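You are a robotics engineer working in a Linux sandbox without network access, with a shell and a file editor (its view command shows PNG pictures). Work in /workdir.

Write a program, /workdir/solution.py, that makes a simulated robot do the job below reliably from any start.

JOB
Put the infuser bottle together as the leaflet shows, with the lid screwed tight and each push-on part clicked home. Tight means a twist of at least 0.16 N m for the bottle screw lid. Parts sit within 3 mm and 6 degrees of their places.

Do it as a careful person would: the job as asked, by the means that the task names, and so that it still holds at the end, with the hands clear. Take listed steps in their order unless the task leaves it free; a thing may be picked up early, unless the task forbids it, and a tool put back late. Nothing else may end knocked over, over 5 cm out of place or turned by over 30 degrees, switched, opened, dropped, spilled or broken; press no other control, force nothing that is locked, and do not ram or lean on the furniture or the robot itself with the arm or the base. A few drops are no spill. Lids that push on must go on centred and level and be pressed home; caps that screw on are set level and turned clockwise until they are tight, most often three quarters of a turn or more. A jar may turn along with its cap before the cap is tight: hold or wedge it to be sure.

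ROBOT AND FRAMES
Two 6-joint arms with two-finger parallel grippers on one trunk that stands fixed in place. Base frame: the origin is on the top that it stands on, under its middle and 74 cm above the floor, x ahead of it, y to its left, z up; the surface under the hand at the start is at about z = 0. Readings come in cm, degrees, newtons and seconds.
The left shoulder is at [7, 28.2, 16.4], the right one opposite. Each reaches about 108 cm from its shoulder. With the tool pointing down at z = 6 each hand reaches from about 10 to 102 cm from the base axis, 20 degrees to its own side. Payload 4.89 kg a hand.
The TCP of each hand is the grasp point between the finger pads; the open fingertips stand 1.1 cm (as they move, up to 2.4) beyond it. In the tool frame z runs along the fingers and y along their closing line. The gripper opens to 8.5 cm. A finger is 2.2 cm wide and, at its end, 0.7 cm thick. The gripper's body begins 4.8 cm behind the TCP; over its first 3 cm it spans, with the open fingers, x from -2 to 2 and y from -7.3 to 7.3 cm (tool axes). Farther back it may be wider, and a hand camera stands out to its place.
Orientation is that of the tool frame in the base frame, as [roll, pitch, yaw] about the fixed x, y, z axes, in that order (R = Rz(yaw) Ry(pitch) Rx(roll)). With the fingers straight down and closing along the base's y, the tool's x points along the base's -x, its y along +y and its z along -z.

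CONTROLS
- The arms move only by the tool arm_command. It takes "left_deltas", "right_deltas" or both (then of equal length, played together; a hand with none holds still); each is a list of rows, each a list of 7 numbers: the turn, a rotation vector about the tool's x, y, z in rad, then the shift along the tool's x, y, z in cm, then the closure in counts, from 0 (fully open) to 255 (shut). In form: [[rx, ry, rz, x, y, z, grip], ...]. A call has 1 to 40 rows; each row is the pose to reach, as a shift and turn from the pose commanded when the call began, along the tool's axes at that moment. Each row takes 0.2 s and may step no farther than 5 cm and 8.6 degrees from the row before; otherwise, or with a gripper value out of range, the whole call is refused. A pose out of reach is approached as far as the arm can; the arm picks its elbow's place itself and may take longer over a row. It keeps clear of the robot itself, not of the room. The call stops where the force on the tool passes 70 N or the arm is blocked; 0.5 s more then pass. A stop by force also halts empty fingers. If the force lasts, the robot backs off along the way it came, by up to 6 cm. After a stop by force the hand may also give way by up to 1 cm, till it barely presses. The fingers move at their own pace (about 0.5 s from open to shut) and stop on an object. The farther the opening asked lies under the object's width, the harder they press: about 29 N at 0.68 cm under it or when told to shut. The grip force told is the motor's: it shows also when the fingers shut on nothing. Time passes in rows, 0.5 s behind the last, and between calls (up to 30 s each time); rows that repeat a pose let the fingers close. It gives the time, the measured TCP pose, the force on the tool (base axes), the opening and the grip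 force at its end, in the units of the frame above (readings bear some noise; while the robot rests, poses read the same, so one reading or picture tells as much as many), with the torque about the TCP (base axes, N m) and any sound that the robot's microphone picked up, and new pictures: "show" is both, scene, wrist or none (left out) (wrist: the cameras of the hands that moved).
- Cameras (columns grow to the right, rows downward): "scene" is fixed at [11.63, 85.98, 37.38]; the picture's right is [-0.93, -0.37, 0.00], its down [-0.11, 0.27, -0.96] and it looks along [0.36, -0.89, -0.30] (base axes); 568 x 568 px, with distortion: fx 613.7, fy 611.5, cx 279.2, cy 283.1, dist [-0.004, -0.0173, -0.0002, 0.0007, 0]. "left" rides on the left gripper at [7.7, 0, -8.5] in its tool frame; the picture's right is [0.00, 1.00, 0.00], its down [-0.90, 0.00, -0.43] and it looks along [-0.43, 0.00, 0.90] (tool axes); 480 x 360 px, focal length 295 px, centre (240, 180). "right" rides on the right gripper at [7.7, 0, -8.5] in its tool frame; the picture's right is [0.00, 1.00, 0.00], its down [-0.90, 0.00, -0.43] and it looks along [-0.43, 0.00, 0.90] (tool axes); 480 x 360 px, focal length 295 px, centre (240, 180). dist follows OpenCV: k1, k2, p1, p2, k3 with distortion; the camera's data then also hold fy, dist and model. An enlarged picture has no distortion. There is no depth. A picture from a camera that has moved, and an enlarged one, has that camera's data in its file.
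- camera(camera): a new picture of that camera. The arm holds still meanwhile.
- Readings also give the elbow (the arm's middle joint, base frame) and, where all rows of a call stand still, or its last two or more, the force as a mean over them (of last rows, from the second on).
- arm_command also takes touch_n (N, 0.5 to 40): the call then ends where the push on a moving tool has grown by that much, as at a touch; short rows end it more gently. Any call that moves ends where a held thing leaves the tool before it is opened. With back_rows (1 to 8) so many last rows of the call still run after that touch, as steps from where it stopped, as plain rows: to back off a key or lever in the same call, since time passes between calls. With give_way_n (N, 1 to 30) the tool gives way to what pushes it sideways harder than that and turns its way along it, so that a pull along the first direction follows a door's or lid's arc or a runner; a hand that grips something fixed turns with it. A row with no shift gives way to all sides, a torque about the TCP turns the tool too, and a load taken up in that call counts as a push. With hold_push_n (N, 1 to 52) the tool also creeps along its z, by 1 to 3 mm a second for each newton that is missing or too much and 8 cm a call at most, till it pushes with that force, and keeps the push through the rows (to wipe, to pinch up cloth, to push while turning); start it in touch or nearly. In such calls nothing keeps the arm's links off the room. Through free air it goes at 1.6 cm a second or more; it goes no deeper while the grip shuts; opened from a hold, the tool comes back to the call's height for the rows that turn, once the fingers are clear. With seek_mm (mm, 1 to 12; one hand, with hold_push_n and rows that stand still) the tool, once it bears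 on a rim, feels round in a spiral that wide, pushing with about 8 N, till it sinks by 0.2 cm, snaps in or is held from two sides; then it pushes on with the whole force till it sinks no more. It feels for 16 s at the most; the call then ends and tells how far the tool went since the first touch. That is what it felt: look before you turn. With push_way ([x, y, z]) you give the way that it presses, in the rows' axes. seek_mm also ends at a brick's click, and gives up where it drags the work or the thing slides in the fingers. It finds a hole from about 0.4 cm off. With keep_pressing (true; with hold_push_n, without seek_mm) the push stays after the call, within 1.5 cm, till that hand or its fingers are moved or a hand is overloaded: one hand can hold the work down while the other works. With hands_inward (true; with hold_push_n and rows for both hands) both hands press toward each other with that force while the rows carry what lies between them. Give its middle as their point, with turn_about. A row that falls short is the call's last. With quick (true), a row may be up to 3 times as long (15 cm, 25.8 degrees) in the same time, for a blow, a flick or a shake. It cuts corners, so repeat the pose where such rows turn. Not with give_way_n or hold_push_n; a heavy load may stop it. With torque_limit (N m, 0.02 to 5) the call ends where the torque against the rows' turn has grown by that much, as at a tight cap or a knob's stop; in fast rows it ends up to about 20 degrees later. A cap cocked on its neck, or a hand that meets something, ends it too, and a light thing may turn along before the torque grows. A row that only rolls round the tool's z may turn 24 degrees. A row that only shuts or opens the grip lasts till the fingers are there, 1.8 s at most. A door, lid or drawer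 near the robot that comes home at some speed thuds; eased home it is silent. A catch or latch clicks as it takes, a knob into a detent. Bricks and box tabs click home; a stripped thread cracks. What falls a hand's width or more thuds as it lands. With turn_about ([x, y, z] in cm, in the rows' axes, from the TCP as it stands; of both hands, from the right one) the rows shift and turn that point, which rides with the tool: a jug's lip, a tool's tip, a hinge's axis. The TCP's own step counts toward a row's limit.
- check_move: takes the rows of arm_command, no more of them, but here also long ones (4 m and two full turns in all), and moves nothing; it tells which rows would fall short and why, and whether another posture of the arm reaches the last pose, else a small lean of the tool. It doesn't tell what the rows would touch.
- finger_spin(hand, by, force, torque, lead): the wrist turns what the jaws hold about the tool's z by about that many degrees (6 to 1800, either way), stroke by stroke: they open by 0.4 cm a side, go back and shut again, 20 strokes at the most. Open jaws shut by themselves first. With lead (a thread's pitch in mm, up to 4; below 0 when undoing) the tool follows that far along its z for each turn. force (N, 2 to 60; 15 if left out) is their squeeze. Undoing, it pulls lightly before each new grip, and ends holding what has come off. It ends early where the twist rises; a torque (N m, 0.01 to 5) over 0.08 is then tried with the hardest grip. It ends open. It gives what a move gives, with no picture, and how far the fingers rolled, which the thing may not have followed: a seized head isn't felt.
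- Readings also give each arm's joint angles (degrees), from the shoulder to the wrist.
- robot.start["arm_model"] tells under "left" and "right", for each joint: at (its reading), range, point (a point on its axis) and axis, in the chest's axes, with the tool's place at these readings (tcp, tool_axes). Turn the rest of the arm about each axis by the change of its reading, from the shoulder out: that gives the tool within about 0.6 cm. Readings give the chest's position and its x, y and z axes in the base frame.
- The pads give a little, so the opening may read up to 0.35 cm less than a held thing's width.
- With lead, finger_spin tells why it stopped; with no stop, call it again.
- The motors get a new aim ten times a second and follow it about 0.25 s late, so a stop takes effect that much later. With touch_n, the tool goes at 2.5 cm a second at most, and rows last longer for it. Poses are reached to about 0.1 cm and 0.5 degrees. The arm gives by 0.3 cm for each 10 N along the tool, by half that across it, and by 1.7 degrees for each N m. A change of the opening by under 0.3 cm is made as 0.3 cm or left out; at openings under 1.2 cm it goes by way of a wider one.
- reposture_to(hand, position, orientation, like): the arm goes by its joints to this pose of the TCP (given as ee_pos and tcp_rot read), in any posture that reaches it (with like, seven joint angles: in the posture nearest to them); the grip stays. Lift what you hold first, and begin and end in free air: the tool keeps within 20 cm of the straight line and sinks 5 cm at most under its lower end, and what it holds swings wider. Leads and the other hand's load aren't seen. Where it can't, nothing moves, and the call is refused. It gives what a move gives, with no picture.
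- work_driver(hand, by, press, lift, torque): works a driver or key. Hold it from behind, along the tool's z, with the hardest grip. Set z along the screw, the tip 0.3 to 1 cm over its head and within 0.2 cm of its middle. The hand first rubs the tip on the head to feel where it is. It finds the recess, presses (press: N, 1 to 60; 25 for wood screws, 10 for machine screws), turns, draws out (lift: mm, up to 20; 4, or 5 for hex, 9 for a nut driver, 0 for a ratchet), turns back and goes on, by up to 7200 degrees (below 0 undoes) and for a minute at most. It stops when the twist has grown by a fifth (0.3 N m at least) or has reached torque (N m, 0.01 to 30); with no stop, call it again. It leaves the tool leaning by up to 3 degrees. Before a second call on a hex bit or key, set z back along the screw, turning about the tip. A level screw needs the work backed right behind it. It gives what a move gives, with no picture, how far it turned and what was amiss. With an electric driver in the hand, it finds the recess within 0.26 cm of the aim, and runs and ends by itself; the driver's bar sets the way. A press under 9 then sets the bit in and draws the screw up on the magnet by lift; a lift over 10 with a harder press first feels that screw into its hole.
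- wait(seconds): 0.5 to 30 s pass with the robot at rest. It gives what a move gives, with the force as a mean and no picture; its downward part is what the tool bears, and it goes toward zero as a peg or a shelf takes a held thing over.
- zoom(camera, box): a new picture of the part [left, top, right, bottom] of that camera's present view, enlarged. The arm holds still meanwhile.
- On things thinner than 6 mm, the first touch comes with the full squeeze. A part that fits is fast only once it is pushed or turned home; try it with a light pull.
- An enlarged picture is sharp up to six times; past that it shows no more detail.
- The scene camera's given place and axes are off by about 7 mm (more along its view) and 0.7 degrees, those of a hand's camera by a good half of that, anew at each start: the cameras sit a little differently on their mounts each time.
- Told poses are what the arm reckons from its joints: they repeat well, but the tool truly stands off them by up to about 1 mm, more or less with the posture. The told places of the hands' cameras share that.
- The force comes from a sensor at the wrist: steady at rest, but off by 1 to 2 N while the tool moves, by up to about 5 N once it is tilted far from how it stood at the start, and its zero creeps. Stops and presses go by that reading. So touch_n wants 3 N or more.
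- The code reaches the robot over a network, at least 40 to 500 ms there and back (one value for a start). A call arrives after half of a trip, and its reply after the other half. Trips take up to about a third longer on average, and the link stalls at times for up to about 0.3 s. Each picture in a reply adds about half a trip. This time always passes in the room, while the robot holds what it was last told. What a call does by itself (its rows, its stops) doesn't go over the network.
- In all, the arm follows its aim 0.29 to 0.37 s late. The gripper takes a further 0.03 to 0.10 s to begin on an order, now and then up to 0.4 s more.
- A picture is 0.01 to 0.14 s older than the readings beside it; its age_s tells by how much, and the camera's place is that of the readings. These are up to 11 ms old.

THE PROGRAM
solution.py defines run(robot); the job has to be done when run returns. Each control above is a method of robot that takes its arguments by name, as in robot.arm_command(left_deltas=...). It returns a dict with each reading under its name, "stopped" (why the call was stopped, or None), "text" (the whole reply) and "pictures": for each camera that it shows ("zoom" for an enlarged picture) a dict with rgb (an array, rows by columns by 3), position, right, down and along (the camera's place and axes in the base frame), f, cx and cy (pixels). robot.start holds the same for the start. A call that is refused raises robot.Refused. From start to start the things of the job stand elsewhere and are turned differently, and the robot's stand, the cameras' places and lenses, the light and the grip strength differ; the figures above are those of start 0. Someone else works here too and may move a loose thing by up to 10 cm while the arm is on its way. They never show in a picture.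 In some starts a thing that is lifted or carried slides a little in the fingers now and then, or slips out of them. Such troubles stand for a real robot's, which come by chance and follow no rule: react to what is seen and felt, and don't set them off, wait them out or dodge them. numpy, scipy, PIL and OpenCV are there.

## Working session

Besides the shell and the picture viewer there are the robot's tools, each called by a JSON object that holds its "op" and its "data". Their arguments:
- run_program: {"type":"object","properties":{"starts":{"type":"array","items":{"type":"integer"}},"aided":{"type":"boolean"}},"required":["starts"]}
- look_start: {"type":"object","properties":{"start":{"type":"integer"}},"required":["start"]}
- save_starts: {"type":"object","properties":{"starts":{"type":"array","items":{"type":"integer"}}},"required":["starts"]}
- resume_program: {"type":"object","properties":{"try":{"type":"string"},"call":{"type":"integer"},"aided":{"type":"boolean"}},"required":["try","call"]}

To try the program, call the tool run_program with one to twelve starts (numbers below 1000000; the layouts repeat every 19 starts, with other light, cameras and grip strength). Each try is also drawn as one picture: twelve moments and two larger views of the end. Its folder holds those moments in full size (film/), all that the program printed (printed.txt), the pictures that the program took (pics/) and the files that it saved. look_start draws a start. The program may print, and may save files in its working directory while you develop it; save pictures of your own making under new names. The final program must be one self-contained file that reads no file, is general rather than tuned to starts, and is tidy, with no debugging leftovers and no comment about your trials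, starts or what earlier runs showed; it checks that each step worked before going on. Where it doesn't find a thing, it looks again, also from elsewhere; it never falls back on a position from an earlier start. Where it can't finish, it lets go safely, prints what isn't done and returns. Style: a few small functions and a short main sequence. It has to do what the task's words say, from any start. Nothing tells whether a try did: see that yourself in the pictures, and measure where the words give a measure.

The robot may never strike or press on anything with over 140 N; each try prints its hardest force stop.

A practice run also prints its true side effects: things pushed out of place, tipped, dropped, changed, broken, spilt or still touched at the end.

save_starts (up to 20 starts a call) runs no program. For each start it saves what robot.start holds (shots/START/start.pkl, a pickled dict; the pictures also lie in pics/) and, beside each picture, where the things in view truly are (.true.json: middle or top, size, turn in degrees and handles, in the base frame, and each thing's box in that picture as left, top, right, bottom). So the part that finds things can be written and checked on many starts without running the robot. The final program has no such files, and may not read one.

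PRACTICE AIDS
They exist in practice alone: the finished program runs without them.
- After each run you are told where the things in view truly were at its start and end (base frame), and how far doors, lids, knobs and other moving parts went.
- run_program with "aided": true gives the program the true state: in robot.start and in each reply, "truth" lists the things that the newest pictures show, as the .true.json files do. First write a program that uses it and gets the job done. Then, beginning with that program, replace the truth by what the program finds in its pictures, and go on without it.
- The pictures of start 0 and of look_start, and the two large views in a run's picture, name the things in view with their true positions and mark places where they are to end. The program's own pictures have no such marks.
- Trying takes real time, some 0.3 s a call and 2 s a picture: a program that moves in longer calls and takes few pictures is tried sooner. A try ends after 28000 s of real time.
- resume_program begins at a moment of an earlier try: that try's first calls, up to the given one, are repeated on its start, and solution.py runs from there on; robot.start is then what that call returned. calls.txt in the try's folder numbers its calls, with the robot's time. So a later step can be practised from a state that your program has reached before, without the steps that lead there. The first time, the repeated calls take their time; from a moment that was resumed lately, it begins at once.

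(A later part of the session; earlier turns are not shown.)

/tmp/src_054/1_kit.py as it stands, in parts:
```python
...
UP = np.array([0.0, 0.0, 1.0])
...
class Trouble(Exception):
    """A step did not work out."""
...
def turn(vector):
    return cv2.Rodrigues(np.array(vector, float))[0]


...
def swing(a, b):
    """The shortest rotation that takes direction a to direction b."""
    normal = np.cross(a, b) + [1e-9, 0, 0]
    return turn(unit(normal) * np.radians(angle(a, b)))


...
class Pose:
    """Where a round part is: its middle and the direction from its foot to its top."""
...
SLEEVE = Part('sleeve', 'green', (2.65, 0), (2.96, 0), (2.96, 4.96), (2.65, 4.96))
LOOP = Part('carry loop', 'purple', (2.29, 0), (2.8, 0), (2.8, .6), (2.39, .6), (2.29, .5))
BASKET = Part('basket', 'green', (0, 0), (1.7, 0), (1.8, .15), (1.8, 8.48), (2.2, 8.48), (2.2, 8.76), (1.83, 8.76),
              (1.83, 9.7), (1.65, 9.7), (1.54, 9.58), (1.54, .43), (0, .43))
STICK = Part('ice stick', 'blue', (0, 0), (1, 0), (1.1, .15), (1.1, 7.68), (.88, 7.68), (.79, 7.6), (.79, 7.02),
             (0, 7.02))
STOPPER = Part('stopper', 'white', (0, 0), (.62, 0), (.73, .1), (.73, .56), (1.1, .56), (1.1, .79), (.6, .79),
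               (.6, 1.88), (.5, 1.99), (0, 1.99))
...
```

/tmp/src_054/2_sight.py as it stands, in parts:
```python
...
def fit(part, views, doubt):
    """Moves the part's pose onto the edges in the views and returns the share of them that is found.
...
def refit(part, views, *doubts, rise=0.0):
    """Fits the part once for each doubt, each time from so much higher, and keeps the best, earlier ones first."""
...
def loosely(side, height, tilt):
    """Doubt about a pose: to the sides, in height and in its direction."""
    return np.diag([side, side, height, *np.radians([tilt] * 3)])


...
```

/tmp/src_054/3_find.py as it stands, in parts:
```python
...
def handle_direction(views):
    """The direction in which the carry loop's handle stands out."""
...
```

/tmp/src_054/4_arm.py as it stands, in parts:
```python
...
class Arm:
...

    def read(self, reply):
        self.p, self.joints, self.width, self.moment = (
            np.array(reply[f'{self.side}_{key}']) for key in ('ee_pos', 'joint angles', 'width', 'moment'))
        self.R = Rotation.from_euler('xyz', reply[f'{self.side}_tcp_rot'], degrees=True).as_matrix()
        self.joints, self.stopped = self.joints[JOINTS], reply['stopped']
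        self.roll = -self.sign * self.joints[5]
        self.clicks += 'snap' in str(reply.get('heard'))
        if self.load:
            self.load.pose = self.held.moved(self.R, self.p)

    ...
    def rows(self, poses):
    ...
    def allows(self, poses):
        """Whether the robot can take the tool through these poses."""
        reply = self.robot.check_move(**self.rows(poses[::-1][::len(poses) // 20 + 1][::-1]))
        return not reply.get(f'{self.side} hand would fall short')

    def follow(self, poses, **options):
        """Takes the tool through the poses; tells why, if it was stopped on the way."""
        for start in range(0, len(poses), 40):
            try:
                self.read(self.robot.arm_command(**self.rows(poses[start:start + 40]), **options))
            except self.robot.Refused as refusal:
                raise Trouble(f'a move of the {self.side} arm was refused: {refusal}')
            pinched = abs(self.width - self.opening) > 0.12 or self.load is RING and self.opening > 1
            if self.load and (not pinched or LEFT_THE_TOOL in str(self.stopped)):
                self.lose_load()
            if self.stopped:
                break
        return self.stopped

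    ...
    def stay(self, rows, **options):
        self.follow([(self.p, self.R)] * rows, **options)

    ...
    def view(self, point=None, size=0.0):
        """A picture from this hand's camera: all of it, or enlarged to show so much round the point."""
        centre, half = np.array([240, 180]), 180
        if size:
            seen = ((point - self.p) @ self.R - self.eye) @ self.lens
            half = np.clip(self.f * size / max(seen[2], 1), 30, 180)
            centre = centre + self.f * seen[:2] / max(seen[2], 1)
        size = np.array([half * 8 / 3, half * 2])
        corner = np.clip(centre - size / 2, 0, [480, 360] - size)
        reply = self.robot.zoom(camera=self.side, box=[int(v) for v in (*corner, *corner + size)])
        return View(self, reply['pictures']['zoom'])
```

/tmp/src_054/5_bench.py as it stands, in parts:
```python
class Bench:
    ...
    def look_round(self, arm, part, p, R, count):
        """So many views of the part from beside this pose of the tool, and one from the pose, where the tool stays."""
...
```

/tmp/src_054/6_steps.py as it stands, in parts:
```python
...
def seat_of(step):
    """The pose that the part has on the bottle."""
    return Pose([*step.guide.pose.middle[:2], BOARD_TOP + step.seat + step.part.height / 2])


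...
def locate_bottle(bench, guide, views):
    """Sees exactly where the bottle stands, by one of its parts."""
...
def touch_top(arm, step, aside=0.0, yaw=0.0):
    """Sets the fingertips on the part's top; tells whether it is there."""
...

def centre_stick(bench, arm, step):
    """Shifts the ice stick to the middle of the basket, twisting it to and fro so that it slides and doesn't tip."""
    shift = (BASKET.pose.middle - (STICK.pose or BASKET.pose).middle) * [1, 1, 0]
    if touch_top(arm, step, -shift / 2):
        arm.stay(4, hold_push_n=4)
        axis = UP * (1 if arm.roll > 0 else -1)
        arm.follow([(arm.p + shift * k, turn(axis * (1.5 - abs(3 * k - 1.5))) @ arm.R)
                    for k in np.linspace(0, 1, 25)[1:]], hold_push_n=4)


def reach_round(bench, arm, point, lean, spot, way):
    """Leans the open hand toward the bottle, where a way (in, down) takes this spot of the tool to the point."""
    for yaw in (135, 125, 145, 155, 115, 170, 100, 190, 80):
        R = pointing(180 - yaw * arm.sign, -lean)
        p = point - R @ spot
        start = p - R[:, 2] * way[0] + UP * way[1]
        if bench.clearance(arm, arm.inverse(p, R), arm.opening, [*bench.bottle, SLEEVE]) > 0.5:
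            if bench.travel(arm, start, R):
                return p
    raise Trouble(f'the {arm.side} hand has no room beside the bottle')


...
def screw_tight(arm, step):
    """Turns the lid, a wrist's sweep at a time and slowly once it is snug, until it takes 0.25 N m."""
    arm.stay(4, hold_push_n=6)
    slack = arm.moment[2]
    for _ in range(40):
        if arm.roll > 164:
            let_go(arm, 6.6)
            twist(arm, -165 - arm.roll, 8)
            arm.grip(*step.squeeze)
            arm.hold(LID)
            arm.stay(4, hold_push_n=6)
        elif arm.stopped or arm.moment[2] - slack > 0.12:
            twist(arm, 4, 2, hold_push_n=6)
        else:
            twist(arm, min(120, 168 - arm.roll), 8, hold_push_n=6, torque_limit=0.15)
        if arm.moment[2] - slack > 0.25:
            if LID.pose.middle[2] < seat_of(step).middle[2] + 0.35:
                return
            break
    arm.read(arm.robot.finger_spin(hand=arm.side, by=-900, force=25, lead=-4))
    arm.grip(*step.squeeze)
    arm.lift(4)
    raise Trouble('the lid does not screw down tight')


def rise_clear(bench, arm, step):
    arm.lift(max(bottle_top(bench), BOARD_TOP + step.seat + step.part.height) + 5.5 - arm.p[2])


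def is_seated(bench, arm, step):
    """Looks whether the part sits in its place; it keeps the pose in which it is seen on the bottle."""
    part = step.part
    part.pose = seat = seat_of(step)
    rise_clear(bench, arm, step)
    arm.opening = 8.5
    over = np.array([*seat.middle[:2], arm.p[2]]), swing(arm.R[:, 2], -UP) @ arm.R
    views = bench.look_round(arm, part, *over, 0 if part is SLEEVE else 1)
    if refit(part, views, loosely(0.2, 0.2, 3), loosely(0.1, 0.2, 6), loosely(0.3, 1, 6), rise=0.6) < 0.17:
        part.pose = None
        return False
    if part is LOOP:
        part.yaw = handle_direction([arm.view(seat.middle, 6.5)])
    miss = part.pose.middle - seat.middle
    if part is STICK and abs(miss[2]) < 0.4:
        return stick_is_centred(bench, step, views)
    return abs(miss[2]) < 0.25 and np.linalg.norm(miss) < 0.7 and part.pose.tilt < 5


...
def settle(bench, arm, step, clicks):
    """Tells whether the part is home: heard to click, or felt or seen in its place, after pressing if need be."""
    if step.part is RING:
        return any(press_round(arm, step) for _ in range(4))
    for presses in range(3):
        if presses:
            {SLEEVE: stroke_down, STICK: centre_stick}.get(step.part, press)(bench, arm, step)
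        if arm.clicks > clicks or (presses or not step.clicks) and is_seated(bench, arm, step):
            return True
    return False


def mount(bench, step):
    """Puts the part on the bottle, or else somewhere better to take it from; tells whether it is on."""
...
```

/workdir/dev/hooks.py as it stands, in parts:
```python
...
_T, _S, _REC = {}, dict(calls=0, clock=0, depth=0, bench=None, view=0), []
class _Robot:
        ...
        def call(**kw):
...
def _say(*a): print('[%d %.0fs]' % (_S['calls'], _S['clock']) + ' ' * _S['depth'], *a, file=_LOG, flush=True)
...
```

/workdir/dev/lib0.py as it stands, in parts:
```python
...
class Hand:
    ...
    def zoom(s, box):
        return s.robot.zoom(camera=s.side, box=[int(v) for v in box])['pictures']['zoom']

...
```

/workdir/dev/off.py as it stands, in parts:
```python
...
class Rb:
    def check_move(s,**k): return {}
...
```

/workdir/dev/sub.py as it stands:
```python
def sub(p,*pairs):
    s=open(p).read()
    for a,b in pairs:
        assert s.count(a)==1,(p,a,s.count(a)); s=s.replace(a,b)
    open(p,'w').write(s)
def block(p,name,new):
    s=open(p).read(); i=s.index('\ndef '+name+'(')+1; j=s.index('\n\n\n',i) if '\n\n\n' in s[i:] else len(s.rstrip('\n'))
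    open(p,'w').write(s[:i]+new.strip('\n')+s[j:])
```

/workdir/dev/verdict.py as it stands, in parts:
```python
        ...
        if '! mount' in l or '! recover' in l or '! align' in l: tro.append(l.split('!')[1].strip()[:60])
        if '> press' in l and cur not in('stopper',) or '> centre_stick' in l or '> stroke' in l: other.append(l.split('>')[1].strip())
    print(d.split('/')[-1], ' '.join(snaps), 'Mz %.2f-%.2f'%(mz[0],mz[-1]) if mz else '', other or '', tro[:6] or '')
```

```bash
cd /workdir && cat > tmp/e1.py <<'EOF'
exec(open('/workdir/dev/sub.py').read())
p='/workdir/src/6_steps.py'
s=open(p).read()
i=s.index('def centre_stick('); j=s.index('def reach_round(')
s=s[:i]+s[j:]
open(p,'w').write(s)
block(p,'is_seated','''
def look_down(bench, arm, step):
    """Views of the part's place on the bottle, from over it; the part is taken to be there."""
    step.part.pose = seat = seat_of(step)
    rise_clear(bench, arm, step)
    arm.opening = 8.5
    over = np.array([*seat.middle[:2], arm.p[2]]), swing(arm.R[:, 2], -UP) @ arm.R
    return bench.look_round(arm, step.part, *over, 0 if step.part is SLEEVE else 1)


def is_seated(bench, arm, step):
    """Looks whether the part sits in its place; it keeps the pose in which it is seen on the bottle."""
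    part, seat, views = step.part, seat_of(step), look_down(bench, arm, step)
    if refit(part, views, loosely(0.2, 0.2, 3), loosely(0.1, 0.2, 6), loosely(0.3, 1, 6), rise=0.6) < 0.17:
        part.pose = None
        return False
    if part is LOOP:
        part.yaw = handle_direction([arm.view(seat.middle, 6.5)])
    miss = part.pose.middle - seat.middle
    if part is STICK:
        return abs(miss[2]) < 0.4
    return abs(miss[2]) < 0.25 and np.linalg.norm(miss) < 0.7 and part.pose.tilt < 5
''')
block(p,'stick_is_centred','''
def stick_offset(bench, arm, step):
    """Looks how far the ice stick stands from the basket's middle, by its own top or by the stopper in it."""
    views = look_down(bench, arm, step)
    locate_bottle(bench, BASKET, views)
    step.part.pose = seat_of(step)
    for doubt in (0.2, 0.06):
        fit(step.part, views, loosely(doubt, 0.05, 0))
    STICK.pose = Pose([*step.part.pose.middle[:2], STICK.pose.middle[2]])
    return (STICK.pose.middle - BASKET.pose.middle) * [1, 1, 0]


def slide_stick(arm, step, shift):
    """Shifts the ice stick by its top, twisting it to and fro so that it slides and doesn't tip."""
    if touch_top(arm, step, step.part.pose.middle - seat_of(step).middle):
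        arm.stay(4, hold_push_n=4)
        axis = UP * (1 if arm.roll > 0 else -1)
        arm.follow([(arm.p + shift * k, turn(axis * (1.5 - abs(3 * k - 1.5))) @ arm.R)
                    for k in np.linspace(0, 1, 25)[1:]], hold_push_n=4)


def centre_stick(bench, arm, step):
    """Tells whether the ice stick stands in the middle of the basket, after sliding it there if need be."""
    for tolerance in (0.09, 0.09, 0.12, 0.25):
        offset = stick_offset(bench, arm, step)
        if np.linalg.norm(offset) < tolerance:
            return True
        slide_stick(arm, step, -offset)
    return False
''')
sub(p,("""            {SLEEVE: stroke_down, STICK: centre_stick}.get(step.part, press)(bench, arm, step)
        if arm.clicks > clicks or (presses or not step.clicks) and is_seated(bench, arm, step):
            return True
""","""            (stroke_down if step.part is SLEEVE else press)(bench, arm, step)
        if arm.clicks > clicks or (presses or not step.clicks) and is_seated(bench, arm, step):
            return step.part not in (STICK, STOPPER) or centre_stick(bench, arm, step)
"""))
EOF
python tmp/e1.py && sed -n '/^def look_down/,/^def mount/p' src/6_steps.py; sed -n '/^def touch_top/,/^def press(/p' src/6_steps.py; grep -n "touch_top" src/*.py
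```

```text
def look_down(bench, arm, step):
    """Views of the part's place on the bottle, from over it; the part is taken to be there."""
    step.part.pose = seat = seat_of(step)
    rise_clear(bench, arm, step)
    arm.opening = 8.5
    over = np.array([*seat.middle[:2], arm.p[2]]), swing(arm.R[:, 2], -UP) @ arm.R
    return bench.look_round(arm, step.part, *over, 0 if step.part is SLEEVE else 1)


def is_seated(bench, arm, step):
    """Looks whether the part sits in its place; it keeps the pose in which it is seen on the bottle."""
    part, seat, views = step.part, seat_of(step), look_down(bench, arm, step)
    if refit(part, views, loosely(0.2, 0.2, 3), loosely(0.1, 0.2, 6), loosely(0.3, 1, 6), rise=0.6) < 0.17:
        part.pose = None
        return False
    if part is LOOP:
        part.yaw = handle_direction([arm.view(seat.middle, 6.5)])
    miss = part.pose.middle - seat.middle
    if part is STICK:
        return abs(miss[2]) < 0.4
    return abs(miss[2]) < 0.25 and np.linalg.norm(miss) < 0.7 and part.pose.tilt < 5


def stick_offset(bench, arm, step):
    """Looks how far the ice stick stands from the basket's middle, by its own top or by the stopper in it."""
    views = look_down(bench, arm, step)
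    locate_bottle(bench, BASKET, views)
    step.part.pose = seat_of(step)
    for doubt in (0.2, 0.06):
        fit(step.part, views, loosely(doubt, 0.05, 0))
    STICK.pose = Pose([*step.part.pose.middle[:2], STICK.pose.middle[2]])
    return (STICK.pose.middle - BASKET.pose.middle) * [1, 1, 0]


def slide_stick(arm, step, shift):
    """Shifts the ice stick by its top, twisting it to and fro so that it slides and doesn't tip."""
    if touch_top(arm, step, step.part.pose.middle - seat_of(step).middle):
        arm.stay(4, hold_push_n=4)
        axis = UP * (1 if arm.roll > 0 else -1)
        arm.follow([(arm.p + shift * k, turn(axis * (1.5 - abs(3 * k - 1.5))) @ arm.R)
                    for k in np.linspace(0, 1, 25)[1:]], hold_push_n=4)


def centre_stick(bench, arm, step):
    """Tells whether the ice stick stands in the middle of the basket, after sliding it there if need be."""
    for tolerance in (0.09, 0.09, 0.12, 0.25):
        offset = stick_offset(bench, arm, step)
        if np.linalg.norm(offset) < tolerance:
            return True
        slide_stick(arm, step, -offset)
    return False


def settle(bench, arm, step, clicks):
    """Tells whether the part is home: heard to click, or felt or seen in its place, after pressing if need be."""
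    if step.part is RING:
        return any(press_round(arm, step) for _ in range(4))
    for presses in range(3):
        if presses:
            (stroke_down if step.part is SLEEVE else press)(bench, arm, step)
        if arm.clicks > clicks or (presses or not step.clicks) and is_seated(bench, arm, step):
            return step.part not in (STICK, STOPPER) or centre_stick(bench, arm, step)
    return False


def mount(bench, step):
def touch_top(arm, step, aside=0.0, yaw=0.0):
    """Sets the fingertips on the part's top; tells whether it is there."""
    top = step.part.at(step.part.height, seat_of(step)) + UP * fingertip(step.press) + aside
    R = turn(UP * np.radians(yaw)) @ swing(arm.R[:, 2], -UP) @ arm.R
    arm.go(np.array([*arm.p[:2], max(top[2] + 3, arm.p[2])]), arm.R)
    arm.grip(step.press)
    arm.go(np.array([*top[:2], arm.p[2]]), R)
    return arm.feel(top - UP * 0.5, 0.15) > 0.1


def press(bench, arm, step):
src/6_steps.py:472:def touch_top(arm, step, aside=0.0, yaw=0.0):
src/6_steps.py:483:    if touch_top(arm, step):
src/6_steps.py:491:        touch_top(arm, step, yaw=yaw)
src/6_steps.py:619:    if touch_top(arm, step, step.part.pose.middle - seat_of(step).middle):
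```

```bash
cd /workdir && cat > tmp/e2.py <<'EOF'
exec(open('/workdir/dev/sub.py').read())
p='/workdir/src/6_steps.py'
block(p,'slide_stick','''
def slide_stick(arm, step, offset):
    """Takes up the ice stick's offset by its top, twisting it to and fro so that it slides and doesn't tip."""
    if touch_top(arm, step, (BASKET.pose.middle + offset / 2 - seat_of(step).middle) * [1, 1, 0]):
        arm.stay(4, hold_push_n=4)
        axis = UP * (1 if arm.roll > 0 else -1)
        arm.follow([(arm.p - offset * k, turn(axis * (1.5 - abs(3 * k - 1.5))) @ arm.R)
                    for k in np.linspace(0, 1, 25)[1:]], hold_push_n=4)
''')
sub(p,("slide_stick(arm, step, -offset)","slide_stick(arm, step, offset)"))
EOF
python tmp/e2.py
cat > dev/trace.txt <<'EOF'
TRACE='search approach pick put_down carry_over lower press stroke_down slide_stick press_round stroke_outward hold_bottle screw_tight recover align_handle'
QUIET='identify plan_grasp is_seated mount check_load look_on_bottle'
EOF
cat >> dev/hooks.py <<'EOF'
_so0 = stick_offset
def stick_offset(bench, arm, step):
    r = _so0(bench, arm, step)
    _say('OFFSET', step.part.name, '%.2f' % np.linalg.norm(r), r[:2], *(['true', np.subtract(_T['ice stick']['centre'], _T['basket']['centre'])[:2], 'stopper', _T.get('stopper', {}).get('centre'), 'basket', _T['basket']['centre']] if 'ice stick' in _T else []))
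    return r
EOF
sed -i "s/'> centre_stick'/'> slide_stick'/" dev/verdict.py
cat > tmp/x_stick.py <<'EOF'

def complete(bench, step):
    assert step.part is STOPPER
    mount(bench, step)
    arm = bench.arms[1]
    for made in ([.3, 0, 0], [0, -.3, 0], [-.25, .25, 0]):
        _say('=== shove by', -np.array(made))
        slide_stick(arm, step, np.array(made))
        _say('=== centre', centre_stick(bench, arm, step))
    raise RuntimeError('done')
EOF
python dev/build.py runs/054_start110 325 tmp/x_stick.py
```

```text
1748 lines
```

{"op": "resume_program", "data": {"try": "054_start110", "call": 325, "aided": true}}

```text
start 110: the program ran to its end; ended at 866 s after 182 calls; force stops 0; side effects: none; picture: runs/055_start110/film.png
truly, at the start (base frame, cm): grip sleeve middle [49.9, -12.1, 3.4], turned 166.0 degrees; carry loop middle [29.0, 17.2, 2.0], turned -90.0 degrees; infuser basket middle [40.9, 23.8, 5.8], turned 168.0 degrees; ice stick middle [31.4, 3.7, 4.8], turned 30.0 degrees; seal ring middle [29.0, -23.0, 2.0], turned -90.0 degrees; bottle body middle [42.6, 11.2, 3.5], turned 174.0 degrees; ice stick stopper middle [33.7, -47.5, 1.9], turned -30.0 degrees; strainer middle [37.5, -23.0, 2.6], turned -90.0 degrees; bottle screw lid middle [44.5, -21.1, 3.3], turned 87.0 degrees; drinking spout middle [25.0, -8.1, 2.3], turned 140.0 degrees; spout cap middle [39.9, -11.7, 2.1], turned -110.0 degrees; bottle leaflet middle [65.2, -9.9, 13.3], turned -89.0 degrees; bottle work board middle [37.5, -11.0, 1.1], turned -90.0 degrees; bottle boot middle [33.5, -11.0, 2.1], turned -90.0 degrees; purple stock tumbler middle [68.0, -57.5, 4.5], turned 90.0 degrees; red stock tumbler middle [67.5, -66.0, 4.5], turned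 90.0 degrees
truly, at the end (base frame, cm): grip sleeve middle [33.6, -11.0, 5.8], turned 179.0 degrees; carry loop middle [33.6, -12.6, 14.4], turned -91.0 degrees; infuser basket middle [33.7, -11.0, 12.7], turned 122.0 degrees; ice stick middle [33.8, -10.9, 12.1], turned 19.0 degrees; seal ring middle [29.0, -23.0, 2.0], turned -90.0 degrees; bottle body middle [33.6, -11.1, 8.8], turned 142.0 degrees; ice stick stopper middle [33.8, -11.0, 16.4], turned 51.0 degrees; strainer middle [37.5, -23.0, 2.6], turned -90.0 degrees; bottle screw lid middle [44.5, -21.1, 3.3], turned 87.0 degrees; drinking spout middle [25.0, -8.1, 2.3], turned 140.0 degrees; spout cap middle [39.9, -11.7, 2.1], turned -110.0 degrees; bottle boot middle [33.6, -11.1, 2.1], turned -90.0 degrees; bottle work board middle [37.5, -11.0, 1.1], turned -90.0 degrees; blue stock tumbler middle [58.5, 42.5, 4.5], turned 90.0 degrees; bottle leaflet middle [65.2, -9.9, 13.3], turned -89.0 degrees; green stock tumbler middle [67.0, 44.0, 4.5], turned 90.0 degrees
EXC RuntimeError('done')
```

```bash
cd /workdir; grep -v "check:\|'grip': 8.5\|cand\|fit approach\|fit locate\|fit check" runs/055_start110/log.txt | awk '/> press stopper/{f=1} f' | cut -c1-200
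```

```text
[367 602s]  > press stopper right
[369 605s]     r {'grip': 0.0, 'gf': 29.4} p [ 33.63 -11.03  22.77] tip 20.35 w 0.0 F [-0.1, -0.6, 0.6] Mz -0.03 j6 59.7  
[371 612s]     r {'touch_n': 4} p [ 33.71 -11.03  19.86] tip 17.44 w 0.0 F [0.0, -0.3, 1.7] Mz -0.01 j6 59.7 stopped in row 24 (right hand): the force on the tool change 
[372 615s]     r {'hold_push_n': 14} p [ 33.73 -11.01  19.77] tip 17.35 w 0.0 F [-0.7, -0.5, 13.4] Mz 0.01 j6 59.7  
[373 617s]     r {'hold_push_n': 22} p [ 33.8  -10.96  19.63] tip 17.21 w 0.0 F [-0.6, -1.0, 21.4] Mz 0.03 j6 59.7  snap
[382 626s]  fit stick_offset stopper [8, 9] score 0.50 moved [0.02 0.02 0.06] [ 33.7  -10.98  16.41] tilt 0.0 err [-0.1   0.02  0.01] true tilt 0
[382 626s]  fit stick_offset stopper [8, 9] score 0.55 moved [-0.01  0.    0.04] [ 33.69 -10.97  16.45] tilt 0.0 err [-0.11  0.03  0.05] true tilt 0
[382 626s]  OFFSET stopper 0.12 [0.11 0.05] true [0.1 0. ] stopper [33.8, -11.0, 16.4] basket [33.7, -11.0, 12.7]
[382 626s]  > slide_stick stopper right
[384 631s]     r {'grip': 0.0, 'gf': 29.7} p [ 33.64 -11.03  22.95] tip 20.53 w 0.0 F [0.2, -0.7, 0.6] Mz 0.0 j6 59.7  
[388 641s]     r {'touch_n': 4} p [ 33.71 -10.93  19.74] tip 17.32 w 0.0 F [-0.9, -0.4, 1.6] Mz 0.0 j6 59.5 stopped in row 26 (right hand): the force on the tool change 
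[389 643s]     r {'hold_push_n': 4} p [ 33.63 -10.9   19.72] tip 17.30 w 0.0 F [-0.4, -0.5, 3.5] Mz -0.01 j6 59.6  
[390 649s]     r {'hold_push_n': 4} p [ 33.54 -10.98  19.73] tip 17.31 w 0.0 F [0.3, -0.8, 4.1] Mz 0.0 j6 59.8  
[399 658s]  fit stick_offset stopper [10, 11] score 0.54 moved [-0.1  -0.03  0.06] [ 33.6  -10.99  16.41] tilt 0.0 err [-0.1   0.01  0.01] true tilt 0
[399 658s]  fit stick_offset stopper [10, 11] score 0.60 moved [-0.01  0.01  0.04] [ 33.59 -10.98  16.45] tilt 0.0 err [-0.11  0.02  0.05] true tilt 0
[399 658s]  OFFSET stopper 0.02 [0.01 0.02] true [0. 0.] stopper [33.7, -11.0, 16.4] basket [33.7, -11.0, 12.7]
[400 661s] = mount stopper [ 33.59 -10.98  16.45] tilt 0.0 err [-0.11  0.02  0.05] true tilt 0 -> True
[400 661s] === shove by [-0.3 -0.  -0. ]
[400 661s] > slide_stick stopper right
[402 664s]    r {'grip': 0.0, 'gf': 30.4} p [ 33.7  -11.    23.02] tip 20.60 w 0.0 F [-0.2, -0.9, 1.3] Mz 0.01 j6 59.6  
[404 672s]    r {'touch_n': 4} p [ 33.77 -10.98  19.73] tip 17.31 w 0.0 F [-0.2, -0.7, 2.6] Mz -0.03 j6 59.5 stopped in row 26 (right hand): the force on the tool change 
[405 674s]    r {'hold_push_n': 4} p [ 33.77 -10.97  19.72] tip 17.30 w 0.0 F [-0.1, -0.7, 3.8] Mz -0.03 j6 59.5  
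[406 680s]    r {'hold_push_n': 4} p [ 33.47 -10.98  19.74] tip 17.32 w 0.0 F [0.0, -0.8, 4.8] Mz 0.02 j6 59.6  
[414 687s] fit stick_offset stopper [12, 13] score 0.47 moved [-0.22 -0.02  0.01] [ 33.38 -11.02  16.36] tilt 0.0 err [-0.12 -0.02 -0.04] true tilt 0
[414 687s] fit stick_offset stopper [12, 13] score 0.47 moved [-0.  0.  0.] [ 33.38 -11.02  16.37] tilt 0.0 err [-0.12 -0.02 -0.03] true tilt 0
[414 687s] OFFSET stopper 0.22 [-0.22  0.  ] true [-0.2  0. ] stopper [33.5, -11.0, 16.4] basket [33.7, -11.0, 12.7]
[414 687s] > slide_stick stopper right
[416 692s]    r {'grip': 0.0, 'gf': 29.4} p [ 33.57 -11.01  22.98] tip 20.56 w 0.0 F [0.2, -0.5, 1.4] Mz 0.0 j6 59.7  
[418 700s]    r {'touch_n': 4} p [ 33.51 -11.02  19.74] tip 17.32 w 0.0 F [-0.1, -1.0, 2.6] Mz 0.01 j6 59.5 stopped in row 25 (right hand): the force on the tool change 
[419 701s]    r {'hold_push_n': 4} p [ 33.51 -11.01  19.73] tip 17.31 w 0.0 F [-0.4, -0.9, 4.0] Mz 0.0 j6 59.5  
[420 707s]    r {'hold_push_n': 4} p [ 33.73 -11.02  19.73] tip 17.31 w 0.0 F [-0.2, -0.4, 3.5] Mz 0.01 j6 59.4  
[429 716s] fit stick_offset stopper [14, 15] score 0.55 moved [ 0.2  -0.04  0.02] [ 33.58 -11.06  16.37] tilt 0.0 err [-0.12 -0.06 -0.03] true tilt 0
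[429 716s] fit stick_offset stopper [14, 15] score 0.55 moved [-0.    0.    0.01] [ 33.58 -11.06  16.38] tilt 0.0 err [-0.12 -0.06 -0.02] true tilt 0
[429 716s] OFFSET stopper 0.04 [-0.02 -0.03] true [0. 0.] stopper [33.7, -11.0, 16.4] basket [33.7, -11.0, 12.7]
[429 716s] === centre True
[429 716s] === shove by [-0.   0.3 -0. ]
[429 716s] > slide_stick stopper right
[431 721s]    r {'grip': 0.0, 'gf': 28.4} p [ 33.32 -11.03  22.99] tip 20.57 w 0.0 F [0.0, -0.5, 1.5] Mz 0.02 j6 59.9  
[434 730s]    r {'touch_n': 4} p [ 33.62 -11.16  19.72] tip 17.30 w 0.0 F [-0.3, -0.5, 2.5] Mz 0.0 j6 59.3 stopped in row 25 (right hand): the force on the tool change 
[435 732s]    r {'hold_push_n': 4} p [ 33.63 -11.16  19.71] tip 17.29 w 0.0 F [-0.4, -0.6, 3.8] Mz 0.01 j6 59.3  
[436 738s]    r {'hold_push_n': 4} p [ 33.65 -10.95  19.74] tip 17.32 w 0.0 F [-0.5, -1.1, 3.4] Mz 0.01 j6 59.4  
[444 745s] fit stick_offset stopper [16, 17] score 0.56 moved [0.05 0.24 0.05] [ 33.61 -10.81  16.41] tilt 0.0 err [-0.09 -0.01  0.01] true tilt 0
[444 745s] fit stick_offset stopper [16, 17] score 0.59 moved [-0.01  0.01  0.03] [ 33.61 -10.81  16.44] tilt 0.0 err [-0.09 -0.01  0.04] true tilt 0
[444 745s] OFFSET stopper 0.21 [0.02 0.21] true [0.  0.2] stopper [33.7, -10.8, 16.4] basket [33.7, -11.0, 12.7]
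[444 745s] > slide_stick stopper right
[446 750s]    r {'grip': 0.0, 'gf': 30.0} p [ 33.58 -11.11  23.02] tip 20.60 w 0.0 F [-0.3, -0.8, 0.9] Mz -0.02 j6 59.3  
[450 760s]    r {'touch_n': 4} p [ 33.62 -10.97  19.73] tip 17.31 w 0.0 F [-0.7, 0.1, 2.4] Mz 0.01 j6 59.4 stopped in row 25 (right hand): the force on the tool change 
[451 762s]    r {'hold_push_n': 4} p [ 33.62 -10.96  19.72] tip 17.30 w 0.0 F [-0.9, 0.0, 3.8] Mz 0.01 j6 59.4  
[452 768s]    r {'hold_push_n': 4} p [ 33.58 -11.11  19.72] tip 17.30 w 0.0 F [0.2, -0.7, 3.8] Mz -0.01 j6 59.3  
[461 777s] fit stick_offset stopper [18, 19] score 0.45 moved [-0.02 -0.13  0.04] [ 33.61 -10.94  16.4 ] tilt 0.0 err [-0.09 -0.04 -0.  ] true tilt 0
[461 777s] fit stick_offset stopper [18, 19] score 0.48 moved [-0.    0.    0.03] [ 33.6  -10.93  16.43] tilt 0.0 err [-0.1  -0.03  0.03] true tilt 0
[461 777s] OFFSET stopper 0.08 [-0.01  0.08] true [0.  0.1] stopper [33.7, -10.9, 16.4] basket [33.7, -11.0, 12.7]
[461 777s] === centre True
[461 777s] === shove by [ 0.25 -0.25 -0.  ]
[461 777s] > slide_stick stopper right
[463 782s]    r {'grip': 0.0, 'gf': 29.5} p [ 33.65 -10.8   23.11] tip 20.69 w 0.0 F [-0.4, -1.1, 0.9] Mz -0.01 j6 59.7  
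[466 791s]    r {'touch_n': 4} p [ 33.5  -10.92  19.75] tip 17.33 w 0.0 F [-0.6, 0.0, 2.1] Mz 0.0 j6 59.7 stopped in row 26 (right hand): the force on the tool change 
[467 792s]    r {'hold_push_n': 4} p [ 33.51 -10.91  19.74] tip 17.32 w 0.0 F [-0.8, -0.2, 3.9] Mz 0.0 j6 59.7  
[468 798s]    r {'hold_push_n': 4} p [ 33.76 -11.11  19.74] tip 17.32 w 0.0 F [0.1, 0.1, 4.0] Mz 0.0 j6 59.1  
[477 807s] fit stick_offset stopper [20, 21] score 0.54 moved [ 0.42 -0.13  0.06] [ 34.03 -11.07  16.41] tilt 0.0 err [-0.07  0.03  0.01] true tilt 0
[477 807s] fit stick_offset stopper [20, 21] score 0.56 moved [-0.    0.    0.02] [ 34.02 -11.06  16.43] tilt 0.0 err [-0.08  0.04  0.03] true tilt 0
[477 807s] OFFSET stopper 0.41 [ 0.41 -0.05] true [ 0.4 -0.1] stopper [34.1, -11.1, 16.4] basket [33.7, -11.0, 12.7]
[477 807s] > slide_stick stopper right
[479 812s]    r {'grip': 0.0, 'gf': 29.9} p [ 33.59 -10.96  22.92] tip 20.50 w 0.0 F [0.0, -0.5, 1.2] Mz 0.0 j6 59.7  
[481 819s]    r {'touch_n': 4} p [ 33.86 -11.02  19.74] tip 17.32 w 0.0 F [-0.4, -0.5, 2.1] Mz -0.01 j6 59.5 stopped in row 25 (right hand): the force on the tool change 
[482 821s]    r {'hold_push_n': 4} p [ 33.87 -11.02  19.73] tip 17.31 w 0.0 F [-0.3, -0.5, 3.6] Mz -0.01 j6 59.5  
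[483 827s]    r {'hold_push_n': 4} p [ 33.44 -10.99  19.74] tip 17.32 w 0.0 F [-0.3, 0.0, 4.2] Mz -0.02 j6 59.6  
[491 835s] fit stick_offset stopper [22, 23] score 0.49 moved [-0.3   0.08 -0.01] [ 33.72 -11.01  16.35] tilt 0.0 err [-0.08 -0.01 -0.05] true tilt 0
[491 835s] fit stick_offset stopper [22, 23] score 0.49 moved [-0.  0.  0.] [ 33.72 -11.01  16.35] tilt 0.0 err [-0.08 -0.01 -0.05] true tilt 0
[491 835s] OFFSET stopper 0.11 [0.1  0.03] true [0.1 0. ] stopper [33.8, -11.0, 16.4] basket [33.7, -11.0, 12.7]
[491 835s] > slide_stick stopper right
[493 840s]    r {'grip': 0.0, 'gf': 29.7} p [ 34.05 -11.09  23.03] tip 20.61 w 0.0 F [-0.2, -1.3, 0.6] Mz -0.02 j6 59.3  
[497 850s]    r {'touch_n': 4} p [ 33.7  -11.02  19.75] tip 17.33 w 0.0 F [0.0, -0.8, 2.8] Mz -0.01 j6 59.4 stopped in row 25 (right hand): the force on the tool change 
[498 852s]    r {'hold_push_n': 4} p [ 33.71 -11.01  19.74] tip 17.32 w 0.0 F [-0.1, -0.8, 4.1] Mz 0.0 j6 59.4  
[499 857s]    r {'hold_push_n': 4} p [ 33.63 -11.    19.75] tip 17.33 w 0.0 F [-0.5, -0.8, 4.3] Mz 0.01 j6 59.4  
[507 865s] fit stick_offset stopper [24, 25] score 0.50 moved [-0.04  0.02  0.06] [ 33.69 -10.96  16.41] tilt 0.0 err [-0.11  0.04  0.01] true tilt 0
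[507 865s] fit stick_offset stopper [24, 25] score 0.56 moved [-0.01  0.    0.04] [ 33.68 -10.95  16.45] tilt 0.0 err [-0.12  0.05  0.05] true tilt 0
[507 865s] OFFSET stopper 0.08 [0.06 0.05] true [0.1 0.1] stopper [33.8, -11.0, 16.4] basket [33.7, -11.0, 12.7]
[507 865s] === centre True
[507 865s] Traceback (most recent call last):
  File "solution.py", line 1730, in run
    try: _run0(r)
         ~~~~~^^^
  File "solution.py", line 1599, in run
    complete(bench, step)
    ~~~~~~~~^^^^^^^^^^^^^
  File "solution.py", line 1748, in complete
    raise RuntimeError('done')
RuntimeError: done

[507 865s] END cpu 11
```

```bash
cd /workdir && cat > tmp/e3.py <<'EOF'
exec(open('/workdir/dev/sub.py').read())
p='/workdir/src/4_arm.py'
sub(p,("""    def read(self, reply):
""","""    def call(self, control, **arguments):
        try:
            return getattr(self.robot, control)(**arguments)
        except self.robot.Refused as refusal:
            raise Trouble(f'{control} was refused for the {self.side} arm: {refusal}')

    def read(self, reply):
"""),
("reply = self.robot.check_move(**self.rows(poses[::-1][::len(poses) // 20 + 1][::-1]))","reply = self.call('check_move', **self.rows(poses[::-1][::len(poses) // 20 + 1][::-1]))"),
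("""            try:
                self.read(self.robot.arm_command(**self.rows(poses[start:start + 40]), **options))
            except self.robot.Refused as refusal:
                raise Trouble(f'a move of the {self.side} arm was refused: {refusal}')
""","""            self.read(self.call('arm_command', **self.rows(poses[start:start + 40]), **options))
"""),
("reply = self.robot.zoom(camera=self.side, box=","reply = self.call('zoom', camera=self.side, box="))
sub('/workdir/src/6_steps.py',("arm.read(arm.robot.finger_spin(hand=arm.side,","arm.read(arm.call('finger_spin', hand=arm.side,"))
EOF
python tmp/e3.py && grep -n "robot\." src/*.py; python dev/build.py final && python dev/lint.py; python dev/build.py; cp -r src /tmp/src_056
```

```text
src/4_arm.py:26:        start, model = robot.start, robot.start['arm_model'][side]
src/4_arm.py:44:        except self.robot.Refused as refusal:
1607 lines
unused globals set()
unused attrs set()
1607 lines
1741 lines
```

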